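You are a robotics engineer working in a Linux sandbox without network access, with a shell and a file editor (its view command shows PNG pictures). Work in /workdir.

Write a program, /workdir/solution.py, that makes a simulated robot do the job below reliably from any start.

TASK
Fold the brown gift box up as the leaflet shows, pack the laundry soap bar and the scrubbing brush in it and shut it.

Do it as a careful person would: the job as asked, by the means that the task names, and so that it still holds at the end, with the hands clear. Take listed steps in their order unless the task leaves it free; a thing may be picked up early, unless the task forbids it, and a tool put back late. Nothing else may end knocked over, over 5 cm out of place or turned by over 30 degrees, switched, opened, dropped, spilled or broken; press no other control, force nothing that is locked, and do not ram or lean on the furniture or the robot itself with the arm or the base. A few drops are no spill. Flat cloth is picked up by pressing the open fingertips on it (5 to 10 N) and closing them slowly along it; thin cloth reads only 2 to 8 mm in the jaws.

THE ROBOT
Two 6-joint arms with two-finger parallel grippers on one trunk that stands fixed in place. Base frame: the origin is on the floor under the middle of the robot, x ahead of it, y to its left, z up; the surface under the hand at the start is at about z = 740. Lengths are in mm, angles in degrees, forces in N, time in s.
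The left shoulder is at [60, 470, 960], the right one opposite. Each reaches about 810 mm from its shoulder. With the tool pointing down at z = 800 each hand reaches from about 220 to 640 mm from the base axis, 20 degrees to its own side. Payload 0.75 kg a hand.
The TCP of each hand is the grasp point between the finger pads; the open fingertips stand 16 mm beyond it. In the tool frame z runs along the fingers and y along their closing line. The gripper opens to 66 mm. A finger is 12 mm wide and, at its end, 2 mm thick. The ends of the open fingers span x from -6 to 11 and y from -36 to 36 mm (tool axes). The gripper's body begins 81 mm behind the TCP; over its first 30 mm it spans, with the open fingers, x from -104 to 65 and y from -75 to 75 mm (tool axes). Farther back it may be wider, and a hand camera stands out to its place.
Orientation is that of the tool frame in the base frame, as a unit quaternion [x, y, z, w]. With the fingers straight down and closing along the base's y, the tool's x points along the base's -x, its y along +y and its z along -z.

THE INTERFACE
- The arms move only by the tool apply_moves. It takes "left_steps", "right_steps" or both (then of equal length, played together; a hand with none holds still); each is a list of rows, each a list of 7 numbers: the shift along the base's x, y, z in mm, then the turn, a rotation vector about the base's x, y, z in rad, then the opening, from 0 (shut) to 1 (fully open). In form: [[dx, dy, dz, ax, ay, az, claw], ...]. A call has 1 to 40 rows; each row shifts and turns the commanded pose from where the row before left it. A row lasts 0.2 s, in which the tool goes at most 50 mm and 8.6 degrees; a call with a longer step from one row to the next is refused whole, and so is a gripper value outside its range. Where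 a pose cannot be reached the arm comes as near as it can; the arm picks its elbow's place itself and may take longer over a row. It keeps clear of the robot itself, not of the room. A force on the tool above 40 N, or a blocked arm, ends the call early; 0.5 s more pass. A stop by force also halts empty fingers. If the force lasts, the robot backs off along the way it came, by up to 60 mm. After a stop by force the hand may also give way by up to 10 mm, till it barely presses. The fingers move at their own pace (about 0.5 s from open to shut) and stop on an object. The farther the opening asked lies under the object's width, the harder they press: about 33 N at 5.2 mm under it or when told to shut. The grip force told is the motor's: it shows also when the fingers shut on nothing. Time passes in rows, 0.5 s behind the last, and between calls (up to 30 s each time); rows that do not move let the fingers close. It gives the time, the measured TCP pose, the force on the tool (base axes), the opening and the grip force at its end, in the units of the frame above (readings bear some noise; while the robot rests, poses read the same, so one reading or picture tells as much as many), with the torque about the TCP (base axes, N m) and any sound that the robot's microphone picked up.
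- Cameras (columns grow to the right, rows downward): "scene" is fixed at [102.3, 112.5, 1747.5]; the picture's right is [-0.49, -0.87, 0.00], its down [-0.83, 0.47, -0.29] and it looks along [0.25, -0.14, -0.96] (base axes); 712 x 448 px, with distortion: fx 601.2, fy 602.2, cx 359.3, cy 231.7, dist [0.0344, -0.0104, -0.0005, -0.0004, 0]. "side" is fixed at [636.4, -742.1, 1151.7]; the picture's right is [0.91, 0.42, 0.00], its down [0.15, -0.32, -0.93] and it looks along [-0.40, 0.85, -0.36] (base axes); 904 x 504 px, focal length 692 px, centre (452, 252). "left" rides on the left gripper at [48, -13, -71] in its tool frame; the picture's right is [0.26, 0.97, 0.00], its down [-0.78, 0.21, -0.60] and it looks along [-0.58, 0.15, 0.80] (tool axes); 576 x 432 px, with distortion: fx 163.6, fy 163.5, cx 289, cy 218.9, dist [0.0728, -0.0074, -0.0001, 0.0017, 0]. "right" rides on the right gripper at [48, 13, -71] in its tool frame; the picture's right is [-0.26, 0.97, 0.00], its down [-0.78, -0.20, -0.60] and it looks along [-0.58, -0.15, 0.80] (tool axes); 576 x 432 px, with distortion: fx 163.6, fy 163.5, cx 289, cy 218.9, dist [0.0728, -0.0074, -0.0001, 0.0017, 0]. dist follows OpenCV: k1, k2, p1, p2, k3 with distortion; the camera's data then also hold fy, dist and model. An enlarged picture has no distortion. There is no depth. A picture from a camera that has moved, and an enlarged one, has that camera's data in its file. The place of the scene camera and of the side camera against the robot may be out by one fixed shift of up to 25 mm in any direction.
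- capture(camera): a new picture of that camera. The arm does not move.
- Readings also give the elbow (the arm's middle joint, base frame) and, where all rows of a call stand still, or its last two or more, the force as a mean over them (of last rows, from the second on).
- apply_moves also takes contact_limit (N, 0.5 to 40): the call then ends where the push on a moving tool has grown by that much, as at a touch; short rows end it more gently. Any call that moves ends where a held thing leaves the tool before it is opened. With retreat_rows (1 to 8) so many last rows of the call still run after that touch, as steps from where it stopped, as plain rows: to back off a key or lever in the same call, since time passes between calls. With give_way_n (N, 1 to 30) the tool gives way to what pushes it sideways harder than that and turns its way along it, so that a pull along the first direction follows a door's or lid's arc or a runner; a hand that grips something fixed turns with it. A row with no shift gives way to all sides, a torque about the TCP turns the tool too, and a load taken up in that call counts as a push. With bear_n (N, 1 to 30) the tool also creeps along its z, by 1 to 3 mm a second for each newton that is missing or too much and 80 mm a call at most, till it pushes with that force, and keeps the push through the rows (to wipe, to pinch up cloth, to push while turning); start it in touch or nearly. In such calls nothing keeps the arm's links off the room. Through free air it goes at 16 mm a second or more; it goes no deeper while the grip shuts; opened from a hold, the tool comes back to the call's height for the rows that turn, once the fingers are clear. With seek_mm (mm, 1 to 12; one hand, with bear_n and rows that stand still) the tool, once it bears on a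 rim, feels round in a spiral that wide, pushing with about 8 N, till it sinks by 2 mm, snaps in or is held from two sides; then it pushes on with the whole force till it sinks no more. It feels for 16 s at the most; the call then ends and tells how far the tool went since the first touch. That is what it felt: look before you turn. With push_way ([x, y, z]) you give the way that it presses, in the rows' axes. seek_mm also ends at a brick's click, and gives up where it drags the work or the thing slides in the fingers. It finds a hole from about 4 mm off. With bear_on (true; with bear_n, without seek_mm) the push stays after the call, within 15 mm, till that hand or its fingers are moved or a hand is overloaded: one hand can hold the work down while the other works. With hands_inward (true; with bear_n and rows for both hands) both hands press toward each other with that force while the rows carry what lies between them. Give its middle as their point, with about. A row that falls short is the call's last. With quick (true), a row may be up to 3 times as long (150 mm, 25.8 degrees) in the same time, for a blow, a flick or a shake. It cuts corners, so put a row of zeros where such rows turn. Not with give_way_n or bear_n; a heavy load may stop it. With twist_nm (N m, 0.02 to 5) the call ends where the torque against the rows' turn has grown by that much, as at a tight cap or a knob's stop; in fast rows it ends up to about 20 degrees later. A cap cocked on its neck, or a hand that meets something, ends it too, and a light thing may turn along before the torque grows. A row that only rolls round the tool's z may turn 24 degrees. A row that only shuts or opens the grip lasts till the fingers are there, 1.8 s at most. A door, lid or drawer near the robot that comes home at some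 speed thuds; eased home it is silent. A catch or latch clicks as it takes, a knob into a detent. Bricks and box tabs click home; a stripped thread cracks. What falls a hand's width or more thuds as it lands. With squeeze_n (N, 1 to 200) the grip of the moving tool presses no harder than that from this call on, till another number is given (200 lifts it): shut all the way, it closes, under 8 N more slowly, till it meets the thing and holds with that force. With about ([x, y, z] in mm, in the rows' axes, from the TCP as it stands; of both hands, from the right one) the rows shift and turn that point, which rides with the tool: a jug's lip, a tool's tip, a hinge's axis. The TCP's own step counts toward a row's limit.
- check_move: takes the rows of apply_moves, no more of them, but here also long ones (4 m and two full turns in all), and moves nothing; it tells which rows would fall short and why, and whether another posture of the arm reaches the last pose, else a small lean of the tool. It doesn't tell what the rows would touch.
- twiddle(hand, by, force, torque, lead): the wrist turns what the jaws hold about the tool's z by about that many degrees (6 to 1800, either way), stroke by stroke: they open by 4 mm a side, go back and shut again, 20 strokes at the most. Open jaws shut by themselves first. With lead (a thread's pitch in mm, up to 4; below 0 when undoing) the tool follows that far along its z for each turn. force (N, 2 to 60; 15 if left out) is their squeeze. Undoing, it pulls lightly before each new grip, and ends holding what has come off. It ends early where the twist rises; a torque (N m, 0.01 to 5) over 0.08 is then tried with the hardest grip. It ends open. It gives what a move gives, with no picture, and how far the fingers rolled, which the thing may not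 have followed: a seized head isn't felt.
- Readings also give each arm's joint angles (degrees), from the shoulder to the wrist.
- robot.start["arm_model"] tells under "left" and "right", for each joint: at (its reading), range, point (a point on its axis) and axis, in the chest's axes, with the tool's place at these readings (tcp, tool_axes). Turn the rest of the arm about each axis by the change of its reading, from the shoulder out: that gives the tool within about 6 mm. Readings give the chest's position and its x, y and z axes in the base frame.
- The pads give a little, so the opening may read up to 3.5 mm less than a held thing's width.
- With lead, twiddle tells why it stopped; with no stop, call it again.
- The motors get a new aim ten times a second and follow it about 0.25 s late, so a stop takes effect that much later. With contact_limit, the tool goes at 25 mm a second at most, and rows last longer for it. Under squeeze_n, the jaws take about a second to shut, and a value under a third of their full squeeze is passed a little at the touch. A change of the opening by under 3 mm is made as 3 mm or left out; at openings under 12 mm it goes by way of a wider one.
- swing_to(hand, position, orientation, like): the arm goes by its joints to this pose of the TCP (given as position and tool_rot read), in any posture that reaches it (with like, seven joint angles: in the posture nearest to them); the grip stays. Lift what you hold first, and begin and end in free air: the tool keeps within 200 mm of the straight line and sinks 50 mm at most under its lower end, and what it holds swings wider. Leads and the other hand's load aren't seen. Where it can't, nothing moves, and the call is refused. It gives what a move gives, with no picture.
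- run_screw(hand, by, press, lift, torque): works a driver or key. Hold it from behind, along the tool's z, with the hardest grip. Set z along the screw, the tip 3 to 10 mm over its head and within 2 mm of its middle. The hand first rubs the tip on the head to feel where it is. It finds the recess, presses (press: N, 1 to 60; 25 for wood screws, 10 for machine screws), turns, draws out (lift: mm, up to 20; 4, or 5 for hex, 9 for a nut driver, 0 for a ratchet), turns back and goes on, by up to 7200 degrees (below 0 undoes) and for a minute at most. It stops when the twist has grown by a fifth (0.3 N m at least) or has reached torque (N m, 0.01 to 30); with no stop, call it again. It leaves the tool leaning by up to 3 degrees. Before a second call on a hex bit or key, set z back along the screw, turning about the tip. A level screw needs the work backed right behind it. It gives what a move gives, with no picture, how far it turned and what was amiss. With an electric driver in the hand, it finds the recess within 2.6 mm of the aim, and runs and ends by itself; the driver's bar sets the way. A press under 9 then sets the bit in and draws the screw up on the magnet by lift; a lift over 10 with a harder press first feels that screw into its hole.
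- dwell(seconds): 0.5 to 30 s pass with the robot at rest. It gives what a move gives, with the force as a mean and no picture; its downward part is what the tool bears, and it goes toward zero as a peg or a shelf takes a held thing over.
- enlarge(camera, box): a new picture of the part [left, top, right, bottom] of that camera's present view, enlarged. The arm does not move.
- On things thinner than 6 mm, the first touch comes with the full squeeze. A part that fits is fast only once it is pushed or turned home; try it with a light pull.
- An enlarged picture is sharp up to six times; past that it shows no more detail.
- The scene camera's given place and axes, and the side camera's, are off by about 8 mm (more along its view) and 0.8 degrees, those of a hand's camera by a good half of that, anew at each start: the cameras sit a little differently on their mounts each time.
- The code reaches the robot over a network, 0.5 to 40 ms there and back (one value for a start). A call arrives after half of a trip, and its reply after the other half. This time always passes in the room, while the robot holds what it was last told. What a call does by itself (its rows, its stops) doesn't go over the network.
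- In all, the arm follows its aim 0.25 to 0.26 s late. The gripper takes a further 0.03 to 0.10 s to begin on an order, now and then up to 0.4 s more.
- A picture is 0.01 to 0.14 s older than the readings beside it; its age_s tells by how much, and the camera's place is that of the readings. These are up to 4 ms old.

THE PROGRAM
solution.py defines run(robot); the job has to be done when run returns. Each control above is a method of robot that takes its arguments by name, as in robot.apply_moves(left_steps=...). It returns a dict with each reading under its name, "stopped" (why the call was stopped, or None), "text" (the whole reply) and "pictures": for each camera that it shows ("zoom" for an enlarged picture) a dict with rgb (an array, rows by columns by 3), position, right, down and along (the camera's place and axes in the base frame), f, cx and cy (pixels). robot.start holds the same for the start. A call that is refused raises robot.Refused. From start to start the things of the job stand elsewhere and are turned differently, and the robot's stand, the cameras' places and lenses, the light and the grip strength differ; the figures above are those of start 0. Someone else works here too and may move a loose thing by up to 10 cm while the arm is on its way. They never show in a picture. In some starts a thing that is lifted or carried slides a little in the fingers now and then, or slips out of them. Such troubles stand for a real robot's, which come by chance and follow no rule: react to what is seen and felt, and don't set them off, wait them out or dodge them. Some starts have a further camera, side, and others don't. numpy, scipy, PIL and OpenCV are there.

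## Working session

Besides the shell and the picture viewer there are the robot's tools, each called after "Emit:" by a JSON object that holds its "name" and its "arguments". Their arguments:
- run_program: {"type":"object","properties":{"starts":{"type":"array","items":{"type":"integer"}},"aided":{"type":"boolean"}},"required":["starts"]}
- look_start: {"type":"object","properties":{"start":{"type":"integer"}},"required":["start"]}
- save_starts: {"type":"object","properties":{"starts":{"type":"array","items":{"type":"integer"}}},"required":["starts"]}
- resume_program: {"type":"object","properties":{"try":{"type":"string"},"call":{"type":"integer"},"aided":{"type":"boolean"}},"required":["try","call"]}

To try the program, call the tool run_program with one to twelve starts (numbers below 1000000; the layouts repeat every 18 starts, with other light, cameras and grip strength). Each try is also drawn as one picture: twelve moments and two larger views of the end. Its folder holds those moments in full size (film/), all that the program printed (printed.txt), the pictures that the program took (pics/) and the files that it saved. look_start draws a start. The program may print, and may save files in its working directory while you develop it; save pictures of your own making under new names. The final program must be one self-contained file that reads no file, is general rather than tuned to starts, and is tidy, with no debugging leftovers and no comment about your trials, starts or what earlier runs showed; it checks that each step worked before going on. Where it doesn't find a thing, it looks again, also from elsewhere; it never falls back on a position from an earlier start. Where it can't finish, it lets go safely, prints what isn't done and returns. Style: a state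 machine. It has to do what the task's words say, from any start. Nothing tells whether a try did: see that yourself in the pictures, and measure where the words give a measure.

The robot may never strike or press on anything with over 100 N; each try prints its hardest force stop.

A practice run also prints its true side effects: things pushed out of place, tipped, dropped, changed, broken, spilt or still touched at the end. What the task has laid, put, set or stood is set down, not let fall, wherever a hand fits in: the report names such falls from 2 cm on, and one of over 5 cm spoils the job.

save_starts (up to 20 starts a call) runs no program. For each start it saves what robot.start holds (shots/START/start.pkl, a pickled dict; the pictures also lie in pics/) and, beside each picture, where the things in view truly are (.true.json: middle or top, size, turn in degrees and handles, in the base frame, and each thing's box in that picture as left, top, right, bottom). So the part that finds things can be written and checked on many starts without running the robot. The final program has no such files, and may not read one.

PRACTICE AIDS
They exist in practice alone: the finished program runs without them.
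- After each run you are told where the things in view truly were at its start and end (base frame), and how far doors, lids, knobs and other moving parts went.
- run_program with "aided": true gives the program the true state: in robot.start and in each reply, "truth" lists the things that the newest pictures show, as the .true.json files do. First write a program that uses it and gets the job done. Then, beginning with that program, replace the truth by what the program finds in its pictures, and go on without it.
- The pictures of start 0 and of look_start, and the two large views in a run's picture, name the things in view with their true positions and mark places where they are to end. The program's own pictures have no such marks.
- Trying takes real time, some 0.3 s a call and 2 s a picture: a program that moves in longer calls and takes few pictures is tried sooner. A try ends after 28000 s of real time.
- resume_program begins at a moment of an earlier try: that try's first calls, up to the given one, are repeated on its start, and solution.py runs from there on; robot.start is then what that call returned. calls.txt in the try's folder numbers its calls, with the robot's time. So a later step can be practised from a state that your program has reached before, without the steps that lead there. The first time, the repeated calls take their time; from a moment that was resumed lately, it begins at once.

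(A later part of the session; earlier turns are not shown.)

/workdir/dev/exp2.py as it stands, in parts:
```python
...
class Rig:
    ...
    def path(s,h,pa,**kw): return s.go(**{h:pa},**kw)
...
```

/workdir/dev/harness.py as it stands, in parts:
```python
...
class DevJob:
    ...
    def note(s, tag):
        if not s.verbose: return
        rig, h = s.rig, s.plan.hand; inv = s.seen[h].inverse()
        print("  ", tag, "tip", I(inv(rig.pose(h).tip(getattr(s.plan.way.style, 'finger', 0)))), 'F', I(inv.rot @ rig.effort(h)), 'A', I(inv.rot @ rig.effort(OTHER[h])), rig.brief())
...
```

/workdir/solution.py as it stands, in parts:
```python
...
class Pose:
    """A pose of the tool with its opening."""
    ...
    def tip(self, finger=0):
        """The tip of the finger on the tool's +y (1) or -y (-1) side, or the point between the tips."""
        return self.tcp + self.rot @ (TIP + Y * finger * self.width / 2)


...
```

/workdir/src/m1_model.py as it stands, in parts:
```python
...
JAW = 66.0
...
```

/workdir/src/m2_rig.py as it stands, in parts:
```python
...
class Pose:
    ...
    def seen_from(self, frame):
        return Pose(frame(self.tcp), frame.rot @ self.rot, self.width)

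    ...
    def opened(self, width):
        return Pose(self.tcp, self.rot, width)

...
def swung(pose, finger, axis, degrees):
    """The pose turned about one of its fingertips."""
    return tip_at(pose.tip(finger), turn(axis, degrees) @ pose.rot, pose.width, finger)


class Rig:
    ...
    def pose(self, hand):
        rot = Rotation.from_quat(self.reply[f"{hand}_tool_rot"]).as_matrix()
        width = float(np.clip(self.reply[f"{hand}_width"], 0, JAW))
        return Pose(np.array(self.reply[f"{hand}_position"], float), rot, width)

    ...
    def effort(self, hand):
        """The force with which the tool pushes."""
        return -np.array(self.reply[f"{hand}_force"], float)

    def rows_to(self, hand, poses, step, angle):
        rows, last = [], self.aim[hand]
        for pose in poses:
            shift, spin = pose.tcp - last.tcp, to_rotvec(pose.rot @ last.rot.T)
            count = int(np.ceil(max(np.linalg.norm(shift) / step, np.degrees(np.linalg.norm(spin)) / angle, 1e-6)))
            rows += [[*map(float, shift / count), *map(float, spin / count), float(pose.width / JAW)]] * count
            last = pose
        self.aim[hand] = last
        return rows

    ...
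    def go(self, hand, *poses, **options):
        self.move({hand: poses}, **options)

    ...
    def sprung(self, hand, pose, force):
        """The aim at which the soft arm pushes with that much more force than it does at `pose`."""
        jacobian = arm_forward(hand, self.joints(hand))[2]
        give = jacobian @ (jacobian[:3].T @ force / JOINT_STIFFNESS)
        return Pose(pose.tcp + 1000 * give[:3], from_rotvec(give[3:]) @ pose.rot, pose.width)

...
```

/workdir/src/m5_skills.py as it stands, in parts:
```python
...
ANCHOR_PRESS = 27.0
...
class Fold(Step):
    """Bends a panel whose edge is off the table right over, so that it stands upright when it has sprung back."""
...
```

```bash
cd /workdir && cat src/m3_plan.py src/m5_skills.py dev/harness.py dev/t1.py dev/build.sh dev/pr.sh
```

```text
# ---------------------------------------------------------------- planning

SIZES = {"soap bar": np.array([105.0, 48.0, 28.0]), "brush": np.array([100.0, 44.0, 31.0])}
LOW_JOINTS = np.array([-170.0, -95.0, 8.0, -160.0, 16.0, -162.0])
HIGH_JOINTS = np.array([170.0, 66.0, 165.0, 160.0, 120.0, 162.0])
LONGEST_STRETCH = 585.0
HOVER = 90.0
PARKED = {"left": np.array([12.0, -25.0, 115.0, 0.0, 80.0, 0.0]), "right": np.array([12.0, -25.0, 115.0, 0.0, 80.0, 0.0])}


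@dataclass
class World:
    """What is known of the room. The x of `edge` and of `leaflet` points away from the robot."""
    box: Frame
    edge: Frame
    leaflet: Frame
    things: dict
    angles: dict

    def distance(self, points, skip=()):
        """Distance from points to the robot's platform, the leaflet and the loose things."""
        nearest = cuboid_distance(points, *PLATFORM)
        local = self.leaflet.inverse()(points)
        nearest = np.minimum(nearest, np.maximum(0.3 * local[..., 2] - 0.95 * local[..., 0], abs(local[..., 1]) - 260))
        for name, frame in self.things.items():
            if name not in skip:
                size = SIZES[name]
                nearest = np.minimum(nearest, cuboid_distance(frame.inverse()(points), size * (-0.5, -0.5, 0),
                                                              size * (0.5, 0.5, 1)))
        return nearest


@dataclass
class Way:
    """One way in which a hand may do its part of a step, as key poses in the box frame."""
    cost: float
    keys: list
    style: object = None


class Choice:
    """Ways with equally many key poses, less those that would run into the table or the box."""

    def __init__(self, ways, stages, touched=()):
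        tcp = np.array([[key.tcp for key in way.keys] for way in ways])
        rot = np.array([[key.rot for key in way.keys] for way in ways])
        width = np.array([[key.width for key in way.keys] for way in ways])
        balls = hand_balls(tcp, rot, width)
        fingers, body = balls[..., :FINGER_COUNT, :], balls[..., FINGER_COUNT:, :]
        room = (body[..., 2] - HAND_RADII[FINGER_COUNT:]).min((1, 2)) - 8
        for key, angles in stages:
            room = np.minimum(room, (box_distance(body[:, key], angles) - HAND_RADII[FINGER_COUNT:]).min(1) - 8)
            room = np.minimum(room, (box_distance(fingers[:, key], angles, touched) - HAND_RADII[:FINGER_COUNT]).min(1))
        keep = np.flatnonzero(room > 0)
        self.ways = [ways[i] for i in keep]
        self.tcp, self.rot, self.width = tcp[keep], rot[keep], width[keep]
        self.cost = np.array([way.cost for way in self.ways]) + np.maximum(0, 1 - room[keep] / 6)

    def within_reach(self, hand, world, touched=()):
        """The numbers of the ways that this arm can go, with their costs and the arm's spheres."""
        tcp, rot = world.box(self.tcp), world.box.rot @ self.rot
        q, stretch, _, _ = arm_inverse(hand, tcp, rot)
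        slack = np.minimum(q - LOW_JOINTS, HIGH_JOINTS - q).min((1, 2))
        stretch = stretch.max(1)
        smooth = abs(np.diff(q, axis=1)).max((1, 2)) < 120
        found = np.flatnonzero((slack > 0) & (stretch < LONGEST_STRETCH) & smooth)
        balls = arm_balls(hand, tcp[found], rot[found], self.width[found])
        room = (world.distance(balls, touched) - ARM_RADII).min((1, 2))
        cost = (self.cost[found] + np.maximum(0, 1 - slack[found] / 15) + np.maximum(0, stretch[found] - 545) / 40
                + np.maximum(0, 1 - room / 30))
        free = room > 8
        return found[free], cost[free], balls[free]


def anchor_ways(spots):
    """Shut fingers that press on one of these spots, upright or leaning."""
    turns = [(lean, tool_axes(turn(Z, azimuth) @ (sind(lean), 0, -cosd(lean)), Y) @ turn(Z, roll))
             for lean in (0, 15, 28, 40) for azimuth in range(0, 360, 30 if lean else 360) for roll in range(0, 360, 45)]
    return [Way((lean / 35) ** 2, [tip_at(spot + Z * (HOVER - 20), rot), tip_at(spot, rot)], spot)
            for spot in spots for lean, rot in turns]


@dataclass
class Plan:
    """Which hand works in which way, and how the other one holds the box meanwhile."""
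    cost: float
    hand: str
    way: Way
    anchor: Way = None


def best_plan(step, world, enough=0.0):
    """The cheapest plan for a step, or the first whose cost is low enough, or None."""
    best = None
    for hand in HANDS:
        numbers, costs, balls = step.work.within_reach(hand, world, step.touched)
        if len(numbers) and step.anchors:
            holds, hold_costs, hold_balls = step.anchors.within_reach(OTHER[hand], world, step.touched)
            spots = np.array([step.anchors.ways[i].style for i in holds]).reshape(-1, 3)
            hold_costs = hold_costs + np.where(world.edge.inverse()(world.box(spots))[:, 0] > 25, 0, np.inf)
        for i in np.argsort(costs)[:12]:
            way = step.work.ways[numbers[i]]
            bound = best.cost if best else 12.0
            if costs[i] >= bound or not step.allows(way, world):
                continue
            if not step.anchors:
                best = Plan(costs[i], hand, way)
                continue
            totals = costs[i] + hold_costs + step.anchor_cost(way, spots)
            order = np.argsort(totals)
            for first in range(0, len(order), 60):
                some = order[first:first + 60]
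                if totals[some[0]] >= bound:
                    break
                gaps = arm_gap(balls[i], hold_balls[some]).min(1)
                paid = np.where(gaps > 12, totals[some] + np.maximum(0, 45 - gaps) / 15, np.inf)
                if paid.min() < bound:
                    bound = paid.min()
                    best = Plan(bound, hand, way, step.anchors.ways[holds[some[paid.argmin()]]])
            if best and best.cost <= enough:
                return best
    return best


def joint_line(hand, start, end, count):
    """Poses along a straight line between two sets of joint angles and openings."""
    return [Pose(*arm_forward(hand, q)[:2], q[6]) for q in np.linspace(start, end, count)]


def posture(hand, pose):
    return np.append(arm_inverse(hand, pose.tcp, pose.rot)[0], pose.width)


def find_route(world, starts, goals):
    """Pairs of postures through which both arms get from their starts to their goals without touching anything."""
    stops = {}
    for hand in HANDS:
        raised = [pose.shifted(Z * 110) for pose in (starts[hand], goals[hand])]
        stops[hand] = [posture(hand, starts[hand]), posture(hand, goals[hand]), np.append(PARKED[hand], goals[hand].width)]
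        stops[hand] += [posture(hand, pose) for pose in raised if arm_inverse(hand, pose.tcp, pose.rot)[1] < 600]

    @functools.cache
    def sweep(hand, a, b):
        poses = joint_line(hand, stops[hand][a], stops[hand][b], 16)
        balls = np.array([arm_balls(hand, pose.tcp, pose.rot, pose.width) for pose in poses])
        room = np.minimum(world.distance(balls), box_distance(world.box.inverse()(balls), world.angles))
        return balls, (np.minimum(room, balls[..., 2] - TABLE_Z) - ARM_RADII).min(1)

    def is_free(here, there):
        (left, left_room), (right, right_room) = (sweep(hand, a, b) for hand, a, b in zip(HANDS, here, there))
        between = np.array([arm_gap(one, other[None])[0] for one, other in zip(left, right)])
        return all(room.min() > min(30, room[0] - 4, room[-1] - 4) and room[1:-1].min() > min(8, room[0] - 4)
                   for room in (left_room, right_room, between))

    def duration(here, there):
        return 15 + max(abs(stops[hand][a] - stops[hand][b])[:6].max() for hand, a, b in zip(HANDS, here, there))

    pairs = list(itertools.product(*(range(len(stops[hand])) for hand in HANDS)))
    queue, reached = [(0.0, [(0, 0)])], set()
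    while queue:
        time, route = heapq.heappop(queue)
        if route[-1] in reached or (len(route) > 1 and not is_free(*route[-2:])):
            continue
        if route[-1] == (1, 1):
            return [{hand: stops[hand][i] for hand, i in zip(HANDS, pair)} for pair in route]
        reached.add(route[-1])
        for pair in pairs:
            heapq.heappush(queue, (time + duration(route[-1], pair), route + [pair]))
    raise Trouble("no free way for the arms")


def travel(rig, world, goals):
    """Takes the hands through free air to their goals. A hand without a goal stays, or comes back."""
    route = find_route(world, rig.aim, {**rig.aim, **goals})
    paths = {hand: [] for hand in HANDS}
    for here, there in zip(route, route[1:]):
        count = 1
        for hand in HANDS:
            poses = joint_line(hand, here[hand], there[hand], 9)
            for a, b in zip(poses, poses[1:]):
                spin = np.degrees(np.linalg.norm(to_rotvec(b.rot @ a.rot.T)))
                count = max(count, 8 * np.linalg.norm(b.tcp - a.tcp) / 42, 8 * spin / 7.8)
        for hand in HANDS:
            paths[hand] += joint_line(hand, here[hand], there[hand], int(count) + 2)[1:]
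    rig.move(paths, step=49.0, angle=8.5)


# ---------------------------------------------------------------- the steps of folding

ANCHOR_PRESS = 27.0
SIDEWAYS = (-34, -22, -10, 0, 10, 22, 34)


@dataclass
class Hinge:
    """A crease that lies on the table, with the length of board beyond it."""
    out: np.ndarray
    at: float
    length: float

    @property
    def along(self):
        return np.cross(Z, self.out)

    @property
    def axis(self):
        return np.cross(self.out, Z)

    def radial(self, angle):
        return self.out * cosd(angle) + Z * sind(angle)

    def point(self, angle, radius, offset):
        return self.out * self.at + self.along * offset + Z * BOARD / 2 + self.radial(angle) * radius

    def facing(self, finger, lean, sideways):
        """The tool's orientation with that finger's pad facing the crease, leaning back from it and sideways."""
        return turn(self.out, sideways) @ tool_axes(-self.out * sind(lean) - Z * cosd(lean), self.out * finger)


def hinge_of(name):
    return Hinge(PANELS[name].out, PANELS[name].at, PANELS[name].length)


def edge_of(name, angles):
    """The middle of a panel's outer edge."""
    panel = PANELS[name]
    return panel_frames(angles)[name](panel.out * (panel.at + panel.length))


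def grid(xs, ys):
    return [np.array([x, y, BOARD]) for x in xs for y in ys]


class Step:
    """Something that one hand does to the box, mostly while the other hand pins the blank to the table."""
    touched = ()
    anchors = None
    push = 5.0

    def allows(self, way, world):
        return True

    def anchor_cost(self, way, spots):
        """An anchor off the line of the push lets the blank swing round."""
        torque = self.push * abs(spots @ self.hinge.along - way.style.offset) / 1000
        return np.where(torque < 0.75, (torque / 0.45) ** 2, np.inf)

    def pin(self, job, plan, preload):
        """Presses the other hand's shut fingers on the blank, braced against the coming push."""
        rig, hand = job.rig, OTHER[plan.hand]
        box = job.seen[hand]
        rig.press_on(hand, plan.anchor.keys[-1].seen_from(box), box.rot @ preload - ANCHOR_PRESS * Z)

    def unpin(self, job, plan):
        rig, hand = job.rig, OTHER[plan.hand]
        here = rig.pose(hand).opened(0)
        rig.go(hand, here, step=15)
        rig.go(hand, here.shifted(Z * 20), step=5)
        rig.go(hand, plan.anchor.keys[0].seen_from(job.seen[hand]), step=25)


@dataclass
class Grip:
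    """How the working finger stands to a crease."""
    finger: int
    offset: float
    rot: np.ndarray


class Nick(Step):
    """Bends a flat panel for the first time, so that its edge stays off the table.

    One finger presses on the board behind the crease, the other pinches the panel's edge, and the hand tips over.
    """
    BEND = 36.0
    GAP = 6.0
    FIRST_LEAN = 6.0
    SQUEEZE = 14.0

    def __init__(self, name, angles, offsets):
        self.name, self.hinge, self.touched = name, hinge_of(name), [name, PANELS[name].parent]
        hinge, ways = self.hinge, []
        for offset, finger, sideways in itertools.product(offsets, (1, -1), SIDEWAYS):
            grip = Grip(finger, offset, hinge.facing(finger, self.FIRST_LEAN, sideways))
            landed = tip_at(hinge.point(0, hinge.length + self.GAP, offset) - Z * BOARD / 2, grip.rot, JAW, finger)
            level = swung(landed, finger, hinge.axis, self.FIRST_LEAN - 2.5)
            bent = [swung(level, -finger, hinge.axis, a) for a in (self.BEND / 2, self.BEND)]
            ways.append(Way((sideways / 22) ** 2 + abs(offset) / 200, [landed.shifted(Z * HOVER), landed, *bent], grip))
        self.work = Choice(ways, [(1, angles), (3, {**angles, name: self.BEND})], self.touched)

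    def allows(self, way, world):
        return world.edge.inverse()(world.box(way.keys[1].tip(way.style.finger)))[0] > 15

    def perform(self, job, plan):
        rig, hand, finger = job.rig, plan.hand, plan.way.style.finger
        box = job.seen[hand]
        axis, inward = box.rot @ self.hinge.axis, -box.rot @ self.hinge.out
        rig.press_on(hand, plan.way.keys[1].seen_from(box), -ANCHOR_PRESS * Z)
        self.level(job, plan, axis)
        rig.push(hand, inward * 4)
        rig.go(hand, rig.aim[hand].opened(0), squeeze_n=self.SQUEEZE)
        job.note(f"pinched {rig.pose(hand).width:.1f}")
        if rig.pose(hand).width > self.hinge.length - 9:
            for bend in (6, 8, 10, 12):
                pinch = rig.aim[hand].opened(rig.pose(hand).width)
                rig.go(hand, swung(pinch, -finger, axis, bend).opened(0), angle=3)
                job.note(f"bent {rig.pose(hand).width:.1f}")
        here = rig.pose(hand)
        rig.go(hand, here.opened(JAW), step=15, squeeze_n=200)
        rig.go(hand, here.opened(JAW).shifted(Z * 50), step=25)

    def level(self, job, plan, axis):
        """Tips the pressing hand until the inner finger bears the load and the outer one just clears the table."""
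        rig, hand, finger = job.rig, plan.hand, plan.way.style.finger
        heights = lambda: np.array([rig.pose(hand).tip(side)[2] for side in (finger, -finger)])
        first = last = heights()
        stride, pivot = 2.0, finger
        for count in range(24):
            rig.go(hand, swung(rig.aim[hand], pivot, axis, stride))
            outer, inner = heights()
            job.note(f"level out {outer - first[0]:.2f} in {inner - first[0]:.2f} M {np.array(rig.reply[hand + '_moment']) @ axis:.2f}")
            if outer - first[0] > 0.4:
                break
            if count and last[1] - inner < 0.5 * stride:
                stride, pivot = 0.9, 0
            last = outer, inner


class Fold(Step):
    """Bends a panel whose edge is off the table right over, so that it stands upright when it has sprung back."""
    OPENING = 30.0
    push = 7.0

    def __init__(self, name, angles, offsets, spots):
        self.name, self.hinge, self.touched = name, hinge_of(name), [name]
        hinge, ways, bends = self.hinge, [], (45, 90, 135, 175)
        for offset, finger, lean, sideways in itertools.product(offsets, (1, -1), (16, 24, 32), SIDEWAYS):
            grip = Grip(finger, offset, hinge.facing(finger, lean, sideways))
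            outside = self.pose(grip, hinge.point(0, hinge.length + 12, offset))
            keys = [outside.shifted(Z * HOVER), outside, *(self.on_arc(grip, a) for a in bends)]
            ways.append(Way((sideways / 34) ** 2 + ((lean - 24) / 14) ** 2, keys, grip))
        stages = [{**angles, name: a} for a in bends]
        self.work = Choice(ways, [(1, angles), *enumerate(stages, 2)], self.touched)
        self.anchors = Choice(anchor_ways(spots), [(1, stage) for stage in stages[1:]])

    def pose(self, grip, point):
        return tip_at(point, grip.rot, self.OPENING, grip.finger)

    def on_arc(self, grip, angle):
        return self.pose(grip, self.hinge.point(angle, self.hinge.length - np.interp(angle, (0, 40), (10, 15)), grip.offset))

    def sweep(self, job, plan, angles, step=10):
        """Goes along the arc, pushing toward the crease while the panel is low."""
        rig, hand, box = job.rig, plan.hand, job.seen[plan.hand]
        poses = [rig.sprung(hand, self.on_arc(plan.way.style, a).seen_from(box),
                            -box.rot @ self.hinge.out * np.interp(a, (15, 90, 150), (7, 5, 0))) for a in angles]
        rig.go(hand, *poses, step=step)

    def perform(self, job, plan):
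        rig, hand, grip = job.rig, plan.hand, plan.way.style
        box = job.seen[hand]
        self.pin(job, plan, self.hinge.out * 3)
        rig.go(hand, plan.way.keys[1].shifted(Z * 2).seen_from(box), step=25)
        rig.settle(hand)
        for a in (0, 12, 25, 45, 65):
            self.sweep(job, plan, [a], step=5); job.note(f"scoop {a}")
        arc = lambda angles: [self.on_arc(grip, a).seen_from(box) for a in angles]
        job.fold_experiment(self, plan, arc)
        self.unpin(job, plan)


def side_steps(name):
    """Where to take hold of a side and where to pin the blank meanwhile."""
    s = PANELS[name].out[0]
    return dict(offsets=(-50, 0, 50), spots=grid(-s * np.array([20, 45, 70]), (-100, -50, 0, 50, 100)))


def lying(spots, angles):
    """Those spots that lie well within a panel that is flat on the table."""
    frames = panel_frames(angles)
    flat = [PANELS[name].outline for name, frame in frames.items() if frame.rot[2, 2] > cosd(4)]
    return [spot for spot in spots if any(cuboid_distance(spot[:2], o.min(0), o.max(0)) < -8 for o in flat)]


# ================= dev harness (truth as sight) =================
import pickle, time as _time
np.set_printoptions(precision=1, suppress=True, linewidth=200)
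I = lambda v: ','.join(f'{x:.0f}' for x in v)
ROOMS = {(440, 101): ((250, 0, 0), (738, 136, 3))}

class DevRig(Rig):
    def __init__(s, robot):
        s.T = {}; s.log = []; s.aim = {}; s.calls = 0
        super().__init__(robot); s.take(robot.start)
    def take(s, r):
        for t in r.get('truth') or []: s.T[t['name'].replace('brown gift box ', '')] = t
        s.calls += 1
        if 'left_position' in r:
            for l in r['text'].split('\n'):
                if not l.startswith(('t:', 'left_', 'right_', 'chest', 'left joints allow', 'right joints allow')): print('   NOTE', l[:300])
        s.log.append(({h: (p.tcp, p.rot) for h, p in s.aim.items()}, {k: v for k, v in r.items() if k != 'pictures'}))
        return super().take(r)
    def true_box(s):
        b = s.T['brown gift box']; return on_table([*b['centre'][:2], b['yaw']])
    def true_angles(s): return {k: s.T[k]['now'] for k in CREASES if k in s.T}
    def brief(s):
        b = s.T['brown gift box']
        short = lambda k: ''.join(w[0] for w in k.split())
        return f"t={s.reply['t']:.0f} #{s.calls - 1} ({b['centre'][0]:.0f},{b['centre'][1]:.0f},{b['yaw']:.0f}{'^%d' % b['tilt'] if b['tilt'] else ''}) " + ' '.join(f"{short(k)}={v:.{int(v < 9)}f}" for k, v in s.true_angles().items() if abs(v) > 0.6)
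    def zoom(s, c, X, half):
        s.cams = getattr(s, 'cams', {})
        if c not in s.cams: s.cams[c] = s.picture(c)
        p = s.cams[c]
        d = np.asarray(X, float) - p['position']; z = d @ p['along']
        u = p['cx'] + p['f'] * (d @ p['right']) / z; v = p['cy'] + p['f'] * (d @ p['down']) / z
        H, W = p['rgb'].shape[:2]; a = half * p['f'] / z; b = a * H / W
        u = np.clip(u, a, W - a); v = np.clip(v, b, H - b)
        s.robot.enlarge(camera=c, box=[int(max(0, u - a)), int(max(0, v - b)), int(min(W, u + a)), int(min(H, v + b))]); s.calls += 1

class DevJob:
    def __init__(s, robot, room=((250, 0, 0), (738, 136, 3))):
        s.rig = DevRig(robot); s.rig.picture('scene'); s.verbose = True; s.plan = None
        s.world = World(None, on_table(room[0]), on_table(room[1]), {}, {}); s.look()
    def look(s):
        T = s.rig.T; w = s.world
        w.box = s.rig.true_box(); w.angles = s.rig.true_angles()
        for k, n in (('soap bar', 'laundry soap bar'), ('brush', 'scrubbing brush')):
            if n in T: w.things[k] = Frame(turn(Z, T[n]['yaw']), np.array([*T[n]['centre'][:2], T[n]['foot_top_z'][0]]))
        s.seen = {h: w.box for h in HANDS}
    def note(s, tag):
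        if not s.verbose: return
        rig, h = s.rig, s.plan.hand; inv = s.seen[h].inverse()
        print("  ", tag, "tip", I(inv(rig.pose(h).tip(getattr(s.plan.way.style, 'finger', 0)))), 'F', I(inv.rot @ rig.effort(h)), 'A', I(inv.rot @ rig.effort(OTHER[h])), rig.brief())
    def do(s, step):
        t = _time.time(); s.look(); plan = s.plan = best_plan(step, s.world)
        if plan is None: raise Trouble('no plan ' + step.name)
        k = plan.way.keys[1]
        print('==', type(step).__name__, step.name, plan.hand, f'cost {plan.cost:.1f} way {plan.way.cost:.1f}', 'z', k.rot[:, 2] * 10, 'tip', k.tip(), *(['anchor', plan.anchor.style, plan.anchor.keys[1].rot[:, 2] * 10] if plan.anchor else []), f'{_time.time() - t:.1f}s')
        goals = {plan.hand: plan.way.keys[0].seen_from(s.world.box)}
        if plan.anchor: goals[OTHER[plan.hand]] = plan.anchor.keys[0].seen_from(s.world.box)
        else: goals[OTHER[plan.hand]] = Pose(*arm_forward(OTHER[plan.hand], PARKED[OTHER[plan.hand]])[:2], 0.0)
        travel(s.rig, s.world, goals); s.rig.settle(*HANDS, within=3, tries=1); s.look()
        step.perform(s, plan)
        print('   done', s.rig.brief()); s.look()

def run(robot):
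    job = DevJob(robot)
    try: main(job)
    except Exception:
        import traceback; print(traceback.format_exc()[-700:])
    finally:
        print('END', job.rig.brief()); print(' ' * 2600); pickle.dump(job.rig.log, open('log.pkl', 'wb'))

def fold_experiment(job, step, plan, arc):
    rig, hand = job.rig, plan.hand
    tops = (135, 160, 175, 187) if step.name == 'left side' else (187,)
    a0 = 70
    for top in tops:
        rig.go(hand, *arc(list(range(a0, min(top, 150), 15)) + [min(top, 150)]), step=12); job.note(f'at {min(top,150)}')
        for a in (160, 168, 175, 181, 187):
            if a <= top and abs(rig.effort(hand)[2]) < 22:
                rig.go(hand, *arc([a]), step=12); job.note(f'at {a}')
        rig.go(hand, *arc(range(min(top, 170) - 10, 39, -15)), step=15); job.note('  back'); a0 = 55
    rig.take(rig.robot.dwell(seconds=5)); job.note('later')
    rig.go(hand, rig.aim[hand].shifted(Z * 60))
DevJob.fold_experiment = fold_experiment



def main(job):
    job.world.edge = on_table((206, 0, 0)); job.world.leaflet = on_table((674, -12, 12))
    for name in SIDES:
        for k in range(2):
            if job.world.angles[name] < 6: job.do(Nick(name, job.world.angles, (-40, 0, 40)))
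    for name in SIDES:
        k = side_steps(name); a = job.world.angles
        if a[name] > 5: job.do(Fold(name, a, k['offsets'], lying(k['spots'], a)))
    job.rig.zoom('side', job.world.box([0, 0, 30]), 200)
#!/bin/bash
# dev/build.sh [dev files...]  -> solution.py
cd /workdir
cat src/m*.py "$@" > solution.py
python3 -c "import ast;ast.parse(open('solution.py').read())"
#!/bin/bash
# last run's prints, optionally grepped
d=$(ls -d /workdir/runs/${RUN}* | tail -1); echo $d
grep -v '^ *$' $d/printed.txt | grep -E "${1:-.}" | cut -c1-${W:-170}
```

Emit:
{"name": "run_program", "arguments": {"starts": [15], "aided": true}}

```text
start 15: the program ran to its end; ended at 13 s after 13 calls; force stops 1, the hardest at 43 N; side effects: none; picture: runs/028_start15/film.png
truly, at the start (base frame, mm): brown gift box middle [398.0, 58.0, 741.0], turned 38.0 degrees; laundry soap bar middle [357.0, -330.0, 754.0], turned 12.0 degrees; brown gift box inside top [397.0, 60.0, 743.0], turned 38.0 degrees; scrubbing brush middle [336.0, -225.0, 755.0], turned 8.0 degrees; brown gift box back wall middle [333.0, 141.0, 741.0], turned to -0.0 degrees (shut 90.0, open 0.0); brown gift box left back ear middle [240.0, 65.0, 741.0], turned to 0.0 degrees (shut 90.0, open 0.0); brown gift box left side middle [303.0, -16.0, 741.0], turned to 0.0 degrees (shut 90.0, open 0.0); brown gift box lid middle [271.0, 220.0, 741.0], turned to -0.0 degrees (shut 90.0, open 0.0); brown gift box right back ear middle [429.0, 213.0, 741.0], turned to 0.0 degrees (shut 90.0, open 0.0); brown gift box right side middle [493.0, 133.0, 741.0], turned to -0.0 degrees (shut 90.0, open 0.0); brown gift box left lid wing middle [184.0, 156.0, 741.0], turned to 0.0 degrees (shut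 90.0, open 0.0); brown gift box left front ear middle [367.0, -96.0, 741.0], turned to -0.0 degrees (shut 90.0, open 0.0); brown gift box front wall middle [463.0, -24.0, 741.0], turned to -0.0 degrees (shut 90.0, open 0.0); brown gift box right lid wing middle [355.0, 290.0, 741.0], turned to 0.0 degrees (shut 90.0, open 0.0); brown gift box wall top middle [483.0, -50.0, 741.0], turned to -0.0 degrees (shut 90.0, open 0.0); brown gift box right front ear middle [556.0, 52.0, 741.0], turned to -0.0 degrees (shut 90.0, open 0.0)
truly, at the end (base frame, mm): brown gift box middle [398.0, 58.0, 741.0], turned 38.0 degrees; laundry soap bar middle [357.0, -330.0, 754.0], turned 12.0 degrees; brown gift box inside top [397.0, 60.0, 743.0], turned 38.0 degrees; scrubbing brush middle [336.0, -225.0, 755.0], turned 8.0 degrees; brown gift box left side middle [304.0, -16.0, 742.0], turned to 0.0 degrees (shut 90.0, open 0.0); brown gift box left back ear middle [240.0, 65.0, 742.0], turned to 0.0 degrees (shut 90.0, open 0.0); brown gift box left front ear middle [367.0, -96.0, 742.0], turned to 0.0 degrees (shut 90.0, open 0.0); brown gift box back wall middle [333.0, 141.0, 742.0], turned to 0.0 degrees (shut 90.0, open 0.0); brown gift box front wall middle [463.0, -24.0, 742.0], turned to 0.0 degrees (shut 90.0, open 0.0); brown gift box wall top middle [483.0, -50.0, 742.0], turned to -0.0 degrees (shut 90.0, open 0.0); brown gift box inner wall middle [502.0, -74.0, 742.0], turned to -0.0 degrees (shut 90.0, open 0.0); brown gift box left lid wing middle [184.0, 155.0, 741.0], turned to 0.0 degrees (shut 90.0, open 0.0); brown gift box lid middle [271.0, 220.0, 741.0], turned to -0.0 degrees (shut 90.0, open 0.0); brown gift box right side middle [493.0, 133.0, 742.0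], turned to -0.0 degrees (shut 90.0, open 0.0); brown gift box right back ear middle [429.0, 213.0, 742.0], turned to 0.0 degrees (shut 90.0, open 0.0); brown gift box right front ear middle [556.0, 52.0, 742.0], turned to 0.0 degrees (shut 90.0, open 0.0)
truly, parts that move: brown gift box back wall turns from 90 (shut) to 0 (open) degrees: -0 at the start, -0 to -0 on the way, 0 at the end; brown gift box left back ear turns from 90 (shut) to 0 (open) degrees: 0 at the start, 0 to 0 on the way, 0 at the end; brown gift box left side turns from 90 (shut) to 0 (open) degrees: 0 at the start, 0 to 0 on the way, 0 at the end; brown gift box lid turns from 90 (shut) to 0 (open) degrees: -0 at the start, -0 to -0 on the way, -0 at the end; brown gift box right back ear turns from 90 (shut) to 0 (open) degrees: 0 at the start, 0 to 0 on the way, 0 at the end; brown gift box right side turns from 90 (shut) to 0 (open) degrees: -0 at the start, -0 to -0 on the way, -0 at the end; brown gift box left lid wing turns from 90 (shut) to 0 (open) degrees: 0 at the start, 0 to 0 on the way, 0 at the end; brown gift box left front ear turns from 90 (shut) to 0 (open) degrees: -0 at the start, -0 to -0 on the way, 0 at the end
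```

```bash
cd /workdir && dev/pr.sh; cat runs/028_start15/calls.txt | cut -c1-260; cat dev/jl.py; python3 dev/jl.py 028 right 0 14
```

```text
/workdir/runs/028_start15
== Nick left side left cost 0.2 way 0.2 z [ 1.  -1.7 -9.8] tip [-122.     0.6    3.4] 0.0s
   level out -0.41 in 3.30 M 1.02 tip -155,-0,3 F 1,4,-34 A -4,2,-2 t=10 #10 (398,58,38) 
   level out -0.05 in 1.49 M 1.08 tip -155,-1,4 F 0,2,-36 A -4,1,-2 t=11 #11 (398,58,38) 
   level out -0.05 in -0.11 M -0.37 tip -155,-1,4 F 2,4,-36 A -3,1,-2 t=12 #12 (398,58,38) 
   NOTE stops so far: 1, the hardest at 43 N
   NOTE stopped in row 1 (left hand): the force on the tool passed its limit at 43 N (the readings are from after the stop); the commanded pose is now the measured one
in do
    step.perform(s, plan)
    ~~~~~~~~~~~~^^^^^^^^^
  File "solution.py", line 682, in perform
    self.level(job, plan, axis)
    ~~~~~~~~~~^^^^^^^^^^^^^^^^^
  File "solution.py", line 702, in level
    rig.go(hand, swung(rig.aim[hand], pivot, axis, stride))
    ~~~~~~^^^^^^^^^^^^^^^^^^^^^^^^^^^^^^^^^^^^^^^^^^^^^^^^^
  File "solution.py", line 339, in go
    self.move({hand: poses}, **options)
    ~~~~~~~~~^^^^^^^^^^^^^^^^^^^^^^^^^^
  File "solution.py", line 336, in move
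    raise Trouble(reply["stopped"])
<run_path>.Trouble: stopped in row 1 (left hand): the force on the tool passed its limit at 43 N (the readings are from after the stop); the commanded pose is now the mea
END t=13 #13 (398,58,38) 
1 0.1 s capture
2 2.3 s apply_moves
3 3.0 s apply_moves
4 4.3 s apply_moves
5 5.1 s apply_moves
6 5.8 s apply_moves
7 8.1 s apply_moves
8 8.8 s apply_moves
9 9.6 s apply_moves
10 10.3 s apply_moves
11 11.0 s apply_moves
12 11.8 s apply_moves
13 12.8 s apply_moves
import pickle,sys,glob; sys.path.insert(0,'/workdir')
from solution import *
run=sorted(glob.glob('/workdir/runs/'+sys.argv[1]+'*'))[-1]; h=sys.argv[2]; a,b=int(sys.argv[3]),int(sys.argv[4])
L=pickle.load(open(run+'/log.pkl','rb')); T={}; last=None
for i,(cmd,r) in enumerate(L):
    for t in r.get('truth') or []: T[t['name'].replace('brown gift box ','')]=t
    if 'left_position' not in r or not a<=i<b: continue
    bx=T['brown gift box']; B=turn(Z,bx['yaw'])
    q=arm_inverse(h,np.array(r[h+'_position']),Rotation.from_quat(r[h+'_tool_rot']).as_matrix())[0]; qc=arm_inverse(h,*cmd[h])[0]
    J=arm_forward(h,q)[2]; tau=-J.T@np.r_[r[h+'_force'],r[h+'_moment']]
    print(i,'dq',(q-last if last is not None else q).round(1),'err',(qc-q).round(1),'tau',tau.round(1),'F',-B.T@r[h+'_force']); last=q
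0 dq [39.9  4.5 94.1  0.  82.1 39.8] err [0. 0. 0. 0. 0. 0.] tau [-0.2  0.1 -0.1 -0.1 -0.1  0. ] F [ 0.6 -0.5 -0.2]
2 dq [-28.2 -28.9  20.1   0.6  -1.6 -40.1] err [ 0.3 -0.6  0.8 -0.7 -0.5  0.3] tau [-0.   0.1  1.1 -0.   0.6 -0. ] F [-2.8  1.  -1.9]
3 dq [ 0.  -0.1  0.1 -0.  -0.   0. ] err [ 0.3 -0.6  0.7 -0.7 -0.5  0.3] tau [ 0.2 -0.1  1.3  0.2  0.8 -0. ] F [-3.6  2.4 -1.6]
4 dq [0. 0. 0. 0. 0. 0.] err [ 0.3 -0.6  0.7 -0.7 -0.5  0.3] tau [-0.4  0.1  1.7 -0.2  1.   0. ] F [-4.9  0.8 -2.3]
5 dq [0. 0. 0. 0. 0. 0.] err [ 0.3 -0.6  0.7 -0.7 -0.5  0.3] tau [-0.1  0.2  1.6 -0.   0.9  0. ] F [-3.9  1.5 -2.6]
6 dq [0. 0. 0. 0. 0. 0.] err [ 0.3 -0.6  0.7 -0.7 -0.5  0.3] tau [ 0.3 -0.   1.6  0.2  1.   0. ] F [-4.   3.1 -2.1]
7 dq [0. 0. 0. 0. 0. 0.] err [ 0.3 -0.6  0.7 -0.7 -0.5  0.3] tau [ 0.2  0.5  1.4  0.1  0.5 -0. ] F [-2.   1.5 -3. ]
8 dq [0. 0. 0. 0. 0. 0.] err [ 0.3 -0.6  0.7 -0.7 -0.5  0.3] tau [0.  0.1 1.5 0.1 0.8 0. ] F [-3.4  1.9 -2.2]
9 dq [0. 0. 0. 0. 0. 0.] err [ 0.3 -0.6  0.7 -0.7 -0.5  0.3] tau [-0.2 -0.1  1.1 -0.1  0.7 -0. ] F [-3.8  0.8 -1.3]
10 dq [0. 0. 0. 0. 0. 0.] err [ 0.3 -0.6  0.7 -0.7 -0.5  0.3] tau [-0.1 -0.   1.5 -0.1  0.9 -0. ] F [-4.3  1.6 -2. ]
11 dq [0. 0. 0. 0. 0. 0.] err [ 0.3 -0.6  0.7 -0.7 -0.5  0.3] tau [-0.1 -0.1  1.3 -0.   0.8 -0. ] F [-4.1  1.4 -1.5]
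12 dq [0. 0. 0. 0. 0. 0.] err [ 0.3 -0.6  0.7 -0.7 -0.5  0.3] tau [-0.1  0.   1.2 -0.   0.6 -0. ] F [-3.2  1.1 -1.8]
13 dq [ 0.  -0.   0.  -0.  -0.1  0. ] err [ 0.2 -0.5  0.7 -0.6 -0.4  0.3] tau [-0.1  0.2  1.  -0.   0.3  0. ] F [-2.1  0.7 -2.3]
```

```bash
cd /workdir && python3 dev/jl.py 028 left 0 14; python3 - <<'E'
import pickle,sys
sys.path.insert(0,'/workdir')
from solution import *
L=pickle.load(open('runs/028_start15/log.pkl','rb'))
for i,(cmd,r) in enumerate(L):
    if 'left_position' not in r: continue
    p=Pose(np.array(r['left_position']),Rotation.from_quat(r['left_tool_rot']).as_matrix(),r['left_width'])
    c=Pose(*cmd['left'],66) if 'left' in cmd else p
    print(i,p.tip(1).round(1),p.tip(-1).round(1),'cmd',c.tip(1).round(1),c.tip(-1).round(1),r['left_force'],r['left_moment'])
E
```

```text
0 dq [53.1 21.7 72.7 -0.1 86.5 52.7] err [0. 0. 0. 0. 0. 0.] tau [-0.3  0.1  0.1 -0.1 -0.   0. ] F [ 0.7  0.1 -0.2]
2 dq [ 13.4  16.3   0.7  -8.  -26.3 -34. ] err [ 0.3  1.  -0.9 -1.4  0.5  0.8] tau [ 0.   1.1  1.   0.1  0.2 -0. ] F [ 0.3  1.5 -2. ]
3 dq [ 0.2  1.3 -0.4 -1.6  0.3  0.7] err [ 0.1 -0.3 -0.4  0.1  0.1  0.1] tau [ 0.3 -1.  -2.5 -0.1 -1.5 -0. ] F [-2.2 -8.   0.4]
4 dq [ 0.1  7.3  2.1 -1.6 -9.6  2.1] err [ 0.1  0.1  0.   0.5 -0.4  0.2] tau [ 0.2  1.3  1.1  0.1  0.2 -0. ] F [ 0.1  1.9 -2.1]
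5 dq [-0.   0.2 -0.1  0.1 -0.5  0.4] err [ 0.1 -0.2  0.1  0.4  0.1 -0.2] tau [-0.3  0.9  0.8  0.   0.2  0. ] F [ 0.9  1.3 -1.5]
6 dq [ 0.1  0.   0.   0.4 -0.  -0.1] err [-0.  -0.2  0.1 -0.   0.1 -0.1] tau [-0.   0.7  0.3  0.  -0.  -0. ] F [ 0.1 -0.3 -1.4]
7 dq [-0.1  0.4  0.1  0.4 -0.7 -0.4] err [ 0.   2.5  0.7 -0.2 -0.   0.5] tau [ 0.3 12.1  5.4  0.2 -0.1  0.1] F [ -1.6  -2.8 -23.7]
8 dq [ 0.  0. -0. -0. -0.  0.] err [-0.2  2.9  1.  -0.2  0.3  0.5] tau [ 0.1 13.8  5.6  0.  -0.4  0.1] F [ -1.8  -5.9 -27.6]
9 dq [-0.1 -0.   0.1  0.3  0.   0.8] err [-0.3  3.2  1.3 -0.5  0.7 -0.3] tau [ 0.4 14.8  7.   0.1  0.3 -0. ] F [ -1.5  -2.7 -28. ]
10 dq [-0.8 -0.   0.3  2.4 -0.7 -2. ] err [-0.4  3.   1.6 -0.5  0.2 -0.5] tau [-0.1 19.2 10.8 -0.2  1.5 -0. ] F [  0.7   3.6 -34.5]
11 dq [-0.9 -0.1  0.2  2.7 -0.5 -2.5] err [-0.3  2.8  2.  -0.7 -0.4 -0.3] tau [-0.1 19.9 10.8 -0.5  1.3 -0. ] F [  0.4   2.3 -36.5]
12 dq [-0.6 -0.4  1.   1.6 -1.6 -1.4] err [-0.6  3.1  1.5  0.3  0.2 -1.4] tau [-0.6 19.6 11.   0.2  1.4 -0.1] F [  2.2   3.6 -35.6]
13 dq [-0.5 -0.3  0.3  1.6 -0.2 -1.7] err [-1.   3.3  1.7  1.5 -0.4 -2.2] tau [ 0.2  0.6  0.4  0.   0.  -0. ] F [-0.2  0.9 -1.1]
0 [335.9 133.7 978.1] [335.5  67.8 977.2] cmd [335.9 133.7 978.1] [335.5  67.7 977.2] [-0.5, -0.5, 0.2] [0.01, 0.02, 0.0]
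2 [325.    4.8 840.2] [274.  -36.6 834.9] cmd [327.    4.1 836.8] [276.  -37.3 830. ] [0.7, -1.4, 2.0] [0.11, 0.06, 0.03]
3 [327.4   6.9 832.2] [276.4 -34.2 825. ] cmd [327.    4.1 836.8] [276.  -37.3 830. ] [-3.2, 7.6, -0.4] [-0.17, -0.04, 0.01]
4 [328.6   5.4 757.1] [277.5 -35.6 749.7] cmd [327.    4.1 755.8] [276.  -37.3 749. ] [1.1, -1.5, 2.1] [0.15, 0.06, 0.07]
5 [328.6   4.2 755.1] [277.8 -37.2 748.1] cmd [327.    4.1 755.8] [276.  -37.3 749. ] [0.1, -1.6, 1.5] [0.18, 0.01, 0.02]
6 [326.6   3.5 754.4] [275.8 -37.9 747.7] cmd [327.    4.1 755.8] [276.  -37.3 749. ] [-0.3, 0.2, 1.4] [0.02, -0.03, 0.05]
7 [325.7   2.5 749.7] [275.6 -37.9 743.5] cmd [320.7  16.4 723.7] [269.7 -24.8 716.3] [-0.5, 3.2, 23.7] [-0.09, 0.67, -0.19]
8 [325.7   2.5 749.6] [275.6 -37.9 743.4] cmd [321.1  22.1 718.3] [270.2 -19.2 710.5] [-2.2, 5.8, 27.6] [-0.36, 0.72, -0.2]
9 [325.6   3.7 749.4] [275.9 -38.  743.6] cmd [320.6  27.2 715. ] [269.9 -14.2 707. ] [-0.5, 3.0, 28.0] [-0.45, 0.68, -0.11]
10 [325.5   3.7 746.9] [276.  -37.9 743.2] cmd [320.8  27.4 712.8] [269.9 -14.2 707. ] [1.7, -3.3, 34.5] [-0.19, 1.15, -0.11]
11 [326.3   3.8 745.1] [276.3 -37.9 743.5] cmd [320.9  27.5 710.5] [269.9 -14.2 707. ] [1.1, -2.0, 36.5] [-0.19, 1.22, -0.15]
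12 [326.9   3.9 743.5] [276.6 -38.1 743.5] cmd [321.   27.5 708.2] [269.9 -14.2 707. ] [0.5, -4.2, 35.6] [0.62, 0.01, 0.13]
13 [326.9   4.2 744.2] [276.1 -37.8 745.4] cmd [321.   27.5 705.8] [269.9 -14.2 707. ] [0.7, -0.6, 1.1] [0.14, 0.11, 0.02]
```

```bash
cd /workdir && python3 - <<'E'
p='src/m5_skills.py'; s=open(p).read()
a=s.index("        heights = lambda"); b=s.index("class Fold(Step)")
s=s[:a]+'''        floor = [rig.pose(hand).tip(finger)[2]]
        for _ in range(24):
            press = -rig.effort(hand)[2]
            balance = np.clip(rig.moment(hand) @ axis / max(press, 10) / (JAW / 2000), -1, 1)
            outer = rig.pose(hand).tip(finger)[2]
            job.note(f"level out {outer - np.mean(floor):.2f} in {rig.pose(hand).tip(-finger)[2] - np.mean(floor):.2f} bal {balance:.2f}")
            if outer - np.mean(floor) > (0.35 if balance < -0.3 else 0.9):
                return
            if balance > 0:
                floor.append(outer)
            tipped = swung(rig.aim[hand], finger * balance, axis, 1.5 if balance > 0.4 else 0.7)
            rig.go(hand, rig.sprung(hand, tipped, Z * 0.5 * (press - self.PRESS)))


'''+s[b:]
s=s.replace("    SQUEEZE = 14.0\n","    PRESS = 27.0\n    SQUEEZE = 14.0\n").replace("plan.way.keys[1].seen_from(box), -ANCHOR_PRESS * Z)\n        self.level","plan.way.keys[1].seen_from(box), -20 * Z)\n        self.level")
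open(p,'w').write(s)
p='src/m2_rig.py'; s=open(p).read()
s=s.replace('''    def rows_to(''','''    def moment(self, hand):
        return np.array(self.reply[f"{hand}_moment"], float)

    def rows_to(''')
open(p,'w').write(s)
E
dev/build.sh dev/harness.py dev/t1.py && echo ok
```

```text
ok
```

Emit:
{"name": "run_program", "arguments": {"starts": [15], "aided": true}}

```text
start 15: the program ran to its end; ended at 26 s after 21 calls; force stops 1, the hardest at 40 N; side effects: gift box left side is still touched; picture: runs/029_start15/film.png
truly, at the start (base frame, mm): brown gift box middle [398.0, 58.0, 741.0], turned 38.0 degrees; laundry soap bar middle [357.0, -330.0, 754.0], turned 12.0 degrees; brown gift box inside top [397.0, 60.0, 743.0], turned 38.0 degrees; scrubbing brush middle [336.0, -225.0, 755.0], turned 8.0 degrees; brown gift box back wall middle [333.0, 141.0, 741.0], turned to -0.0 degrees (shut 90.0, open 0.0); brown gift box left back ear middle [240.0, 65.0, 741.0], turned to 0.0 degrees (shut 90.0, open 0.0); brown gift box left side middle [303.0, -16.0, 741.0], turned to 0.0 degrees (shut 90.0, open 0.0); brown gift box lid middle [271.0, 220.0, 741.0], turned to -0.0 degrees (shut 90.0, open 0.0); brown gift box right back ear middle [429.0, 213.0, 741.0], turned to 0.0 degrees (shut 90.0, open 0.0); brown gift box right side middle [493.0, 133.0, 741.0], turned to -0.0 degrees (shut 90.0, open 0.0); brown gift box left lid wing middle [184.0, 156.0, 741.0], turned to 0.0 degrees (shut 90.0, open 0.0); brown gift box left front ear middle [367.0, -96.0, 741.0], turned to -0.0 degrees (shut 90.0, open 0.0); brown gift box front wall middle [463.0, -24.0, 741.0], turned to -0.0 degrees (shut 90.0, open 0.0); brown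 gift box right lid wing middle [355.0, 290.0, 741.0], turned to 0.0 degrees (shut 90.0, open 0.0); brown gift box wall top middle [483.0, -50.0, 741.0], turned to -0.0 degrees (shut 90.0, open 0.0); brown gift box right front ear middle [556.0, 52.0, 741.0], turned to -0.0 degrees (shut 90.0, open 0.0)
truly, at the end (base frame, mm): brown gift box middle [400.0, 60.0, 742.0], turned 37.0 degrees; laundry soap bar middle [357.0, -330.0, 754.0], turned 12.0 degrees; brown gift box inside top [399.0, 62.0, 743.0], turned 37.0 degrees; scrubbing brush middle [336.0, -225.0, 755.0], turned 8.0 degrees; brown gift box left side middle [305.0, -12.0, 748.0], turned to 13.9 degrees (shut 90.0, open 0.0); brown gift box left back ear middle [243.0, 69.0, 748.0], turned to 0.0 degrees (shut 90.0, open 0.0); brown gift box left front ear middle [368.0, -94.0, 748.0], turned to 0.0 degrees (shut 90.0, open 0.0); brown gift box back wall middle [336.0, 144.0, 742.0], turned to 0.0 degrees (shut 90.0, open 0.0); brown gift box front wall middle [464.0, -23.0, 742.0], turned to 0.2 degrees (shut 90.0, open 0.0); brown gift box wall top middle [483.0, -49.0, 742.0], turned to -0.0 degrees (shut 90.0, open 0.0); brown gift box inner wall middle [502.0, -74.0, 742.0], turned to -0.0 degrees (shut 90.0, open 0.0); brown gift box left lid wing middle [187.0, 160.0, 742.0], turned to 0.0 degrees (shut 90.0, open 0.0); brown gift box right side middle [495.0, 133.0, 742.0], turned to 0.0 degrees (shut 90.0, open 0.0); brown gift box lid middle [275.0, 223.0, 742.0], turned to -0.0 degrees (shut 90.0, open 0.0); brown gift box right back ear middle [433.0, 215.0, 742.0], turned to 0.0 degrees (shut 90.0, open 0.0); brown gift box right front ear middle [558.0, 52.0, 742.0], turned to 0.1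 degrees (shut 90.0, open 0.0)
truly, parts that move: brown gift box back wall turns from 90 (shut) to 0 (open) degrees: -0 at the start, -0 to -0 on the way, 0 at the end; brown gift box left back ear turns from 90 (shut) to 0 (open) degrees: 0 at the start, 0 to 0 on the way, 0 at the end; brown gift box left side turns from 90 (shut) to 0 (open) degrees: 0 at the start, 0 to 28.2 on the way, 13.9 at the end; brown gift box lid turns from 90 (shut) to 0 (open) degrees: -0 at the start, -0 to -0 on the way, -0 at the end; brown gift box right back ear turns from 90 (shut) to 0 (open) degrees: 0 at the start, 0 to 0 on the way, 0 at the end; brown gift box right side turns from 90 (shut) to 0 (open) degrees: -0 at the start, -0 to -0 on the way, 0 at the end; brown gift box left lid wing turns from 90 (shut) to 0 (open) degrees: 0 at the start, 0 to 0 on the way, 0 at the end; brown gift box left front ear turns from 90 (shut) to 0 (open) degrees: -0 at the start, -0 to -0 on the way, 0 at the end
```

```bash
cd /workdir && dev/pr.sh
```

```text
/workdir/runs/029_start15
== Nick left side left cost 0.2 way 0.2 z [ 1.  -1.7 -9.8] tip [-122.     0.6    3.4] 0.0s
   level out 0.00 in 6.58 bal 0.99 tip -154,0,3 F -0,1,-18 A -4,1,-2 t=10 #10 (398,58,38) 
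   level out 0.09 in 5.22 bal 0.79 tip -154,-0,3 F 2,4,-26 A -3,1,-2 t=11 #11 (398,58,38) 
   level out 0.16 in 3.43 bal 0.81 tip -154,-0,3 F 1,6,-26 A -4,1,-1 t=12 #12 (398,58,38) 
   level out 0.10 in 1.78 bal 0.88 tip -154,-1,3 F 1,5,-22 A -4,1,-2 t=13 #13 (398,58,38) 
   level out 0.31 in 0.32 bal 0.31 tip -153,-1,4 F 2,5,-32 A -4,2,-2 t=13 #14 (398,58,38) 
   level out 0.45 in 0.28 bal -0.86 tip -153,-1,4 F 2,2,-30 A -3,1,-2 t=14 #15 (398,58,38) 
   pinched 63.6 tip -152,0,4 F 4,2,-28 A -3,2,-2 t=20 #17 (398,58,38) 
   bent 63.2 tip -150,-0,11 F 4,1,-32 A -4,1,-2 t=21 #18 (398,58,38) ls=6.8
   bent 62.8 tip -147,-1,21 F 3,0,-31 A -3,1,-2 t=22 #19 (398,58,38) ls=16
   bent 62.0 tip -141,-1,32 F 4,1,-24 A -4,2,-2 t=24 #20 (398,58,38) ls=28
   NOTE stops so far: 1, the hardest at 40 N
   NOTE stopped in row 4 (left hand): the force on the tool passed its limit at 40 N (the readings are from after the stop); the commanded pose is now the measured one
~~~~~~^^^^^^^^^^^^^^^^^^^^^^^^^^^^^^^^^^^^^^^^^^^^
  File "solution.py", line 830, in do
    step.perform(s, plan)
    ~~~~~~~~~~~~^^^^^^^^^
  File "solution.py", line 693, in perform
    rig.go(hand, swung(pinch, -finger, axis, bend).opened(0), angle=3)
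    ~~~~~~^^^^^^^^^^^^^^^^^^^^^^^^^^^^^^^^^^^^^^^^^^^^^^^^^^^^^^^^^^^^
  File "solution.py", line 342, in go
    self.move({hand: poses}, **options)
    ~~~~~~~~~^^^^^^^^^^^^^^^^^^^^^^^^^^
  File "solution.py", line 339, in move
    raise Trouble(reply["stopped"])
<run_path>.Trouble: stopped in row 4 (left hand): the force on the tool passed its limit at 40 N (the readings are from after the stop); the commanded pose is now the mea
END t=26 #21 (400,60,37) ls=14
```

```bash
cd /workdir && python3 - <<'E'
p='src/m5_skills.py'; s=open(p).read()
s=s.replace('''            for bend in (6, 8, 10, 12):
                pinch = rig.aim[hand].opened(rig.pose(hand).width)
                rig.go(hand, swung(pinch, -finger, axis, bend).opened(0), angle=3)
''','''            for bend, press in ((6, 27), (7, 26), (7, 24), (7, 22), (6, 20)):
                pinch = swung(rig.aim[hand].opened(rig.pose(hand).width), -finger, axis, bend)
                rig.go(hand, rig.sprung(hand, pinch, -0.6 * Z * (press + rig.effort(hand)[2])).opened(0), angle=2.5)
''').replace("BEND = 36.0","BEND = 33.0").replace("FIRST_LEAN = 6.0","FIRST_LEAN = 5.0")
open(p,'w').write(s)
E
dev/build.sh dev/harness.py dev/t1.py && echo ok
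```

```text
ok
```

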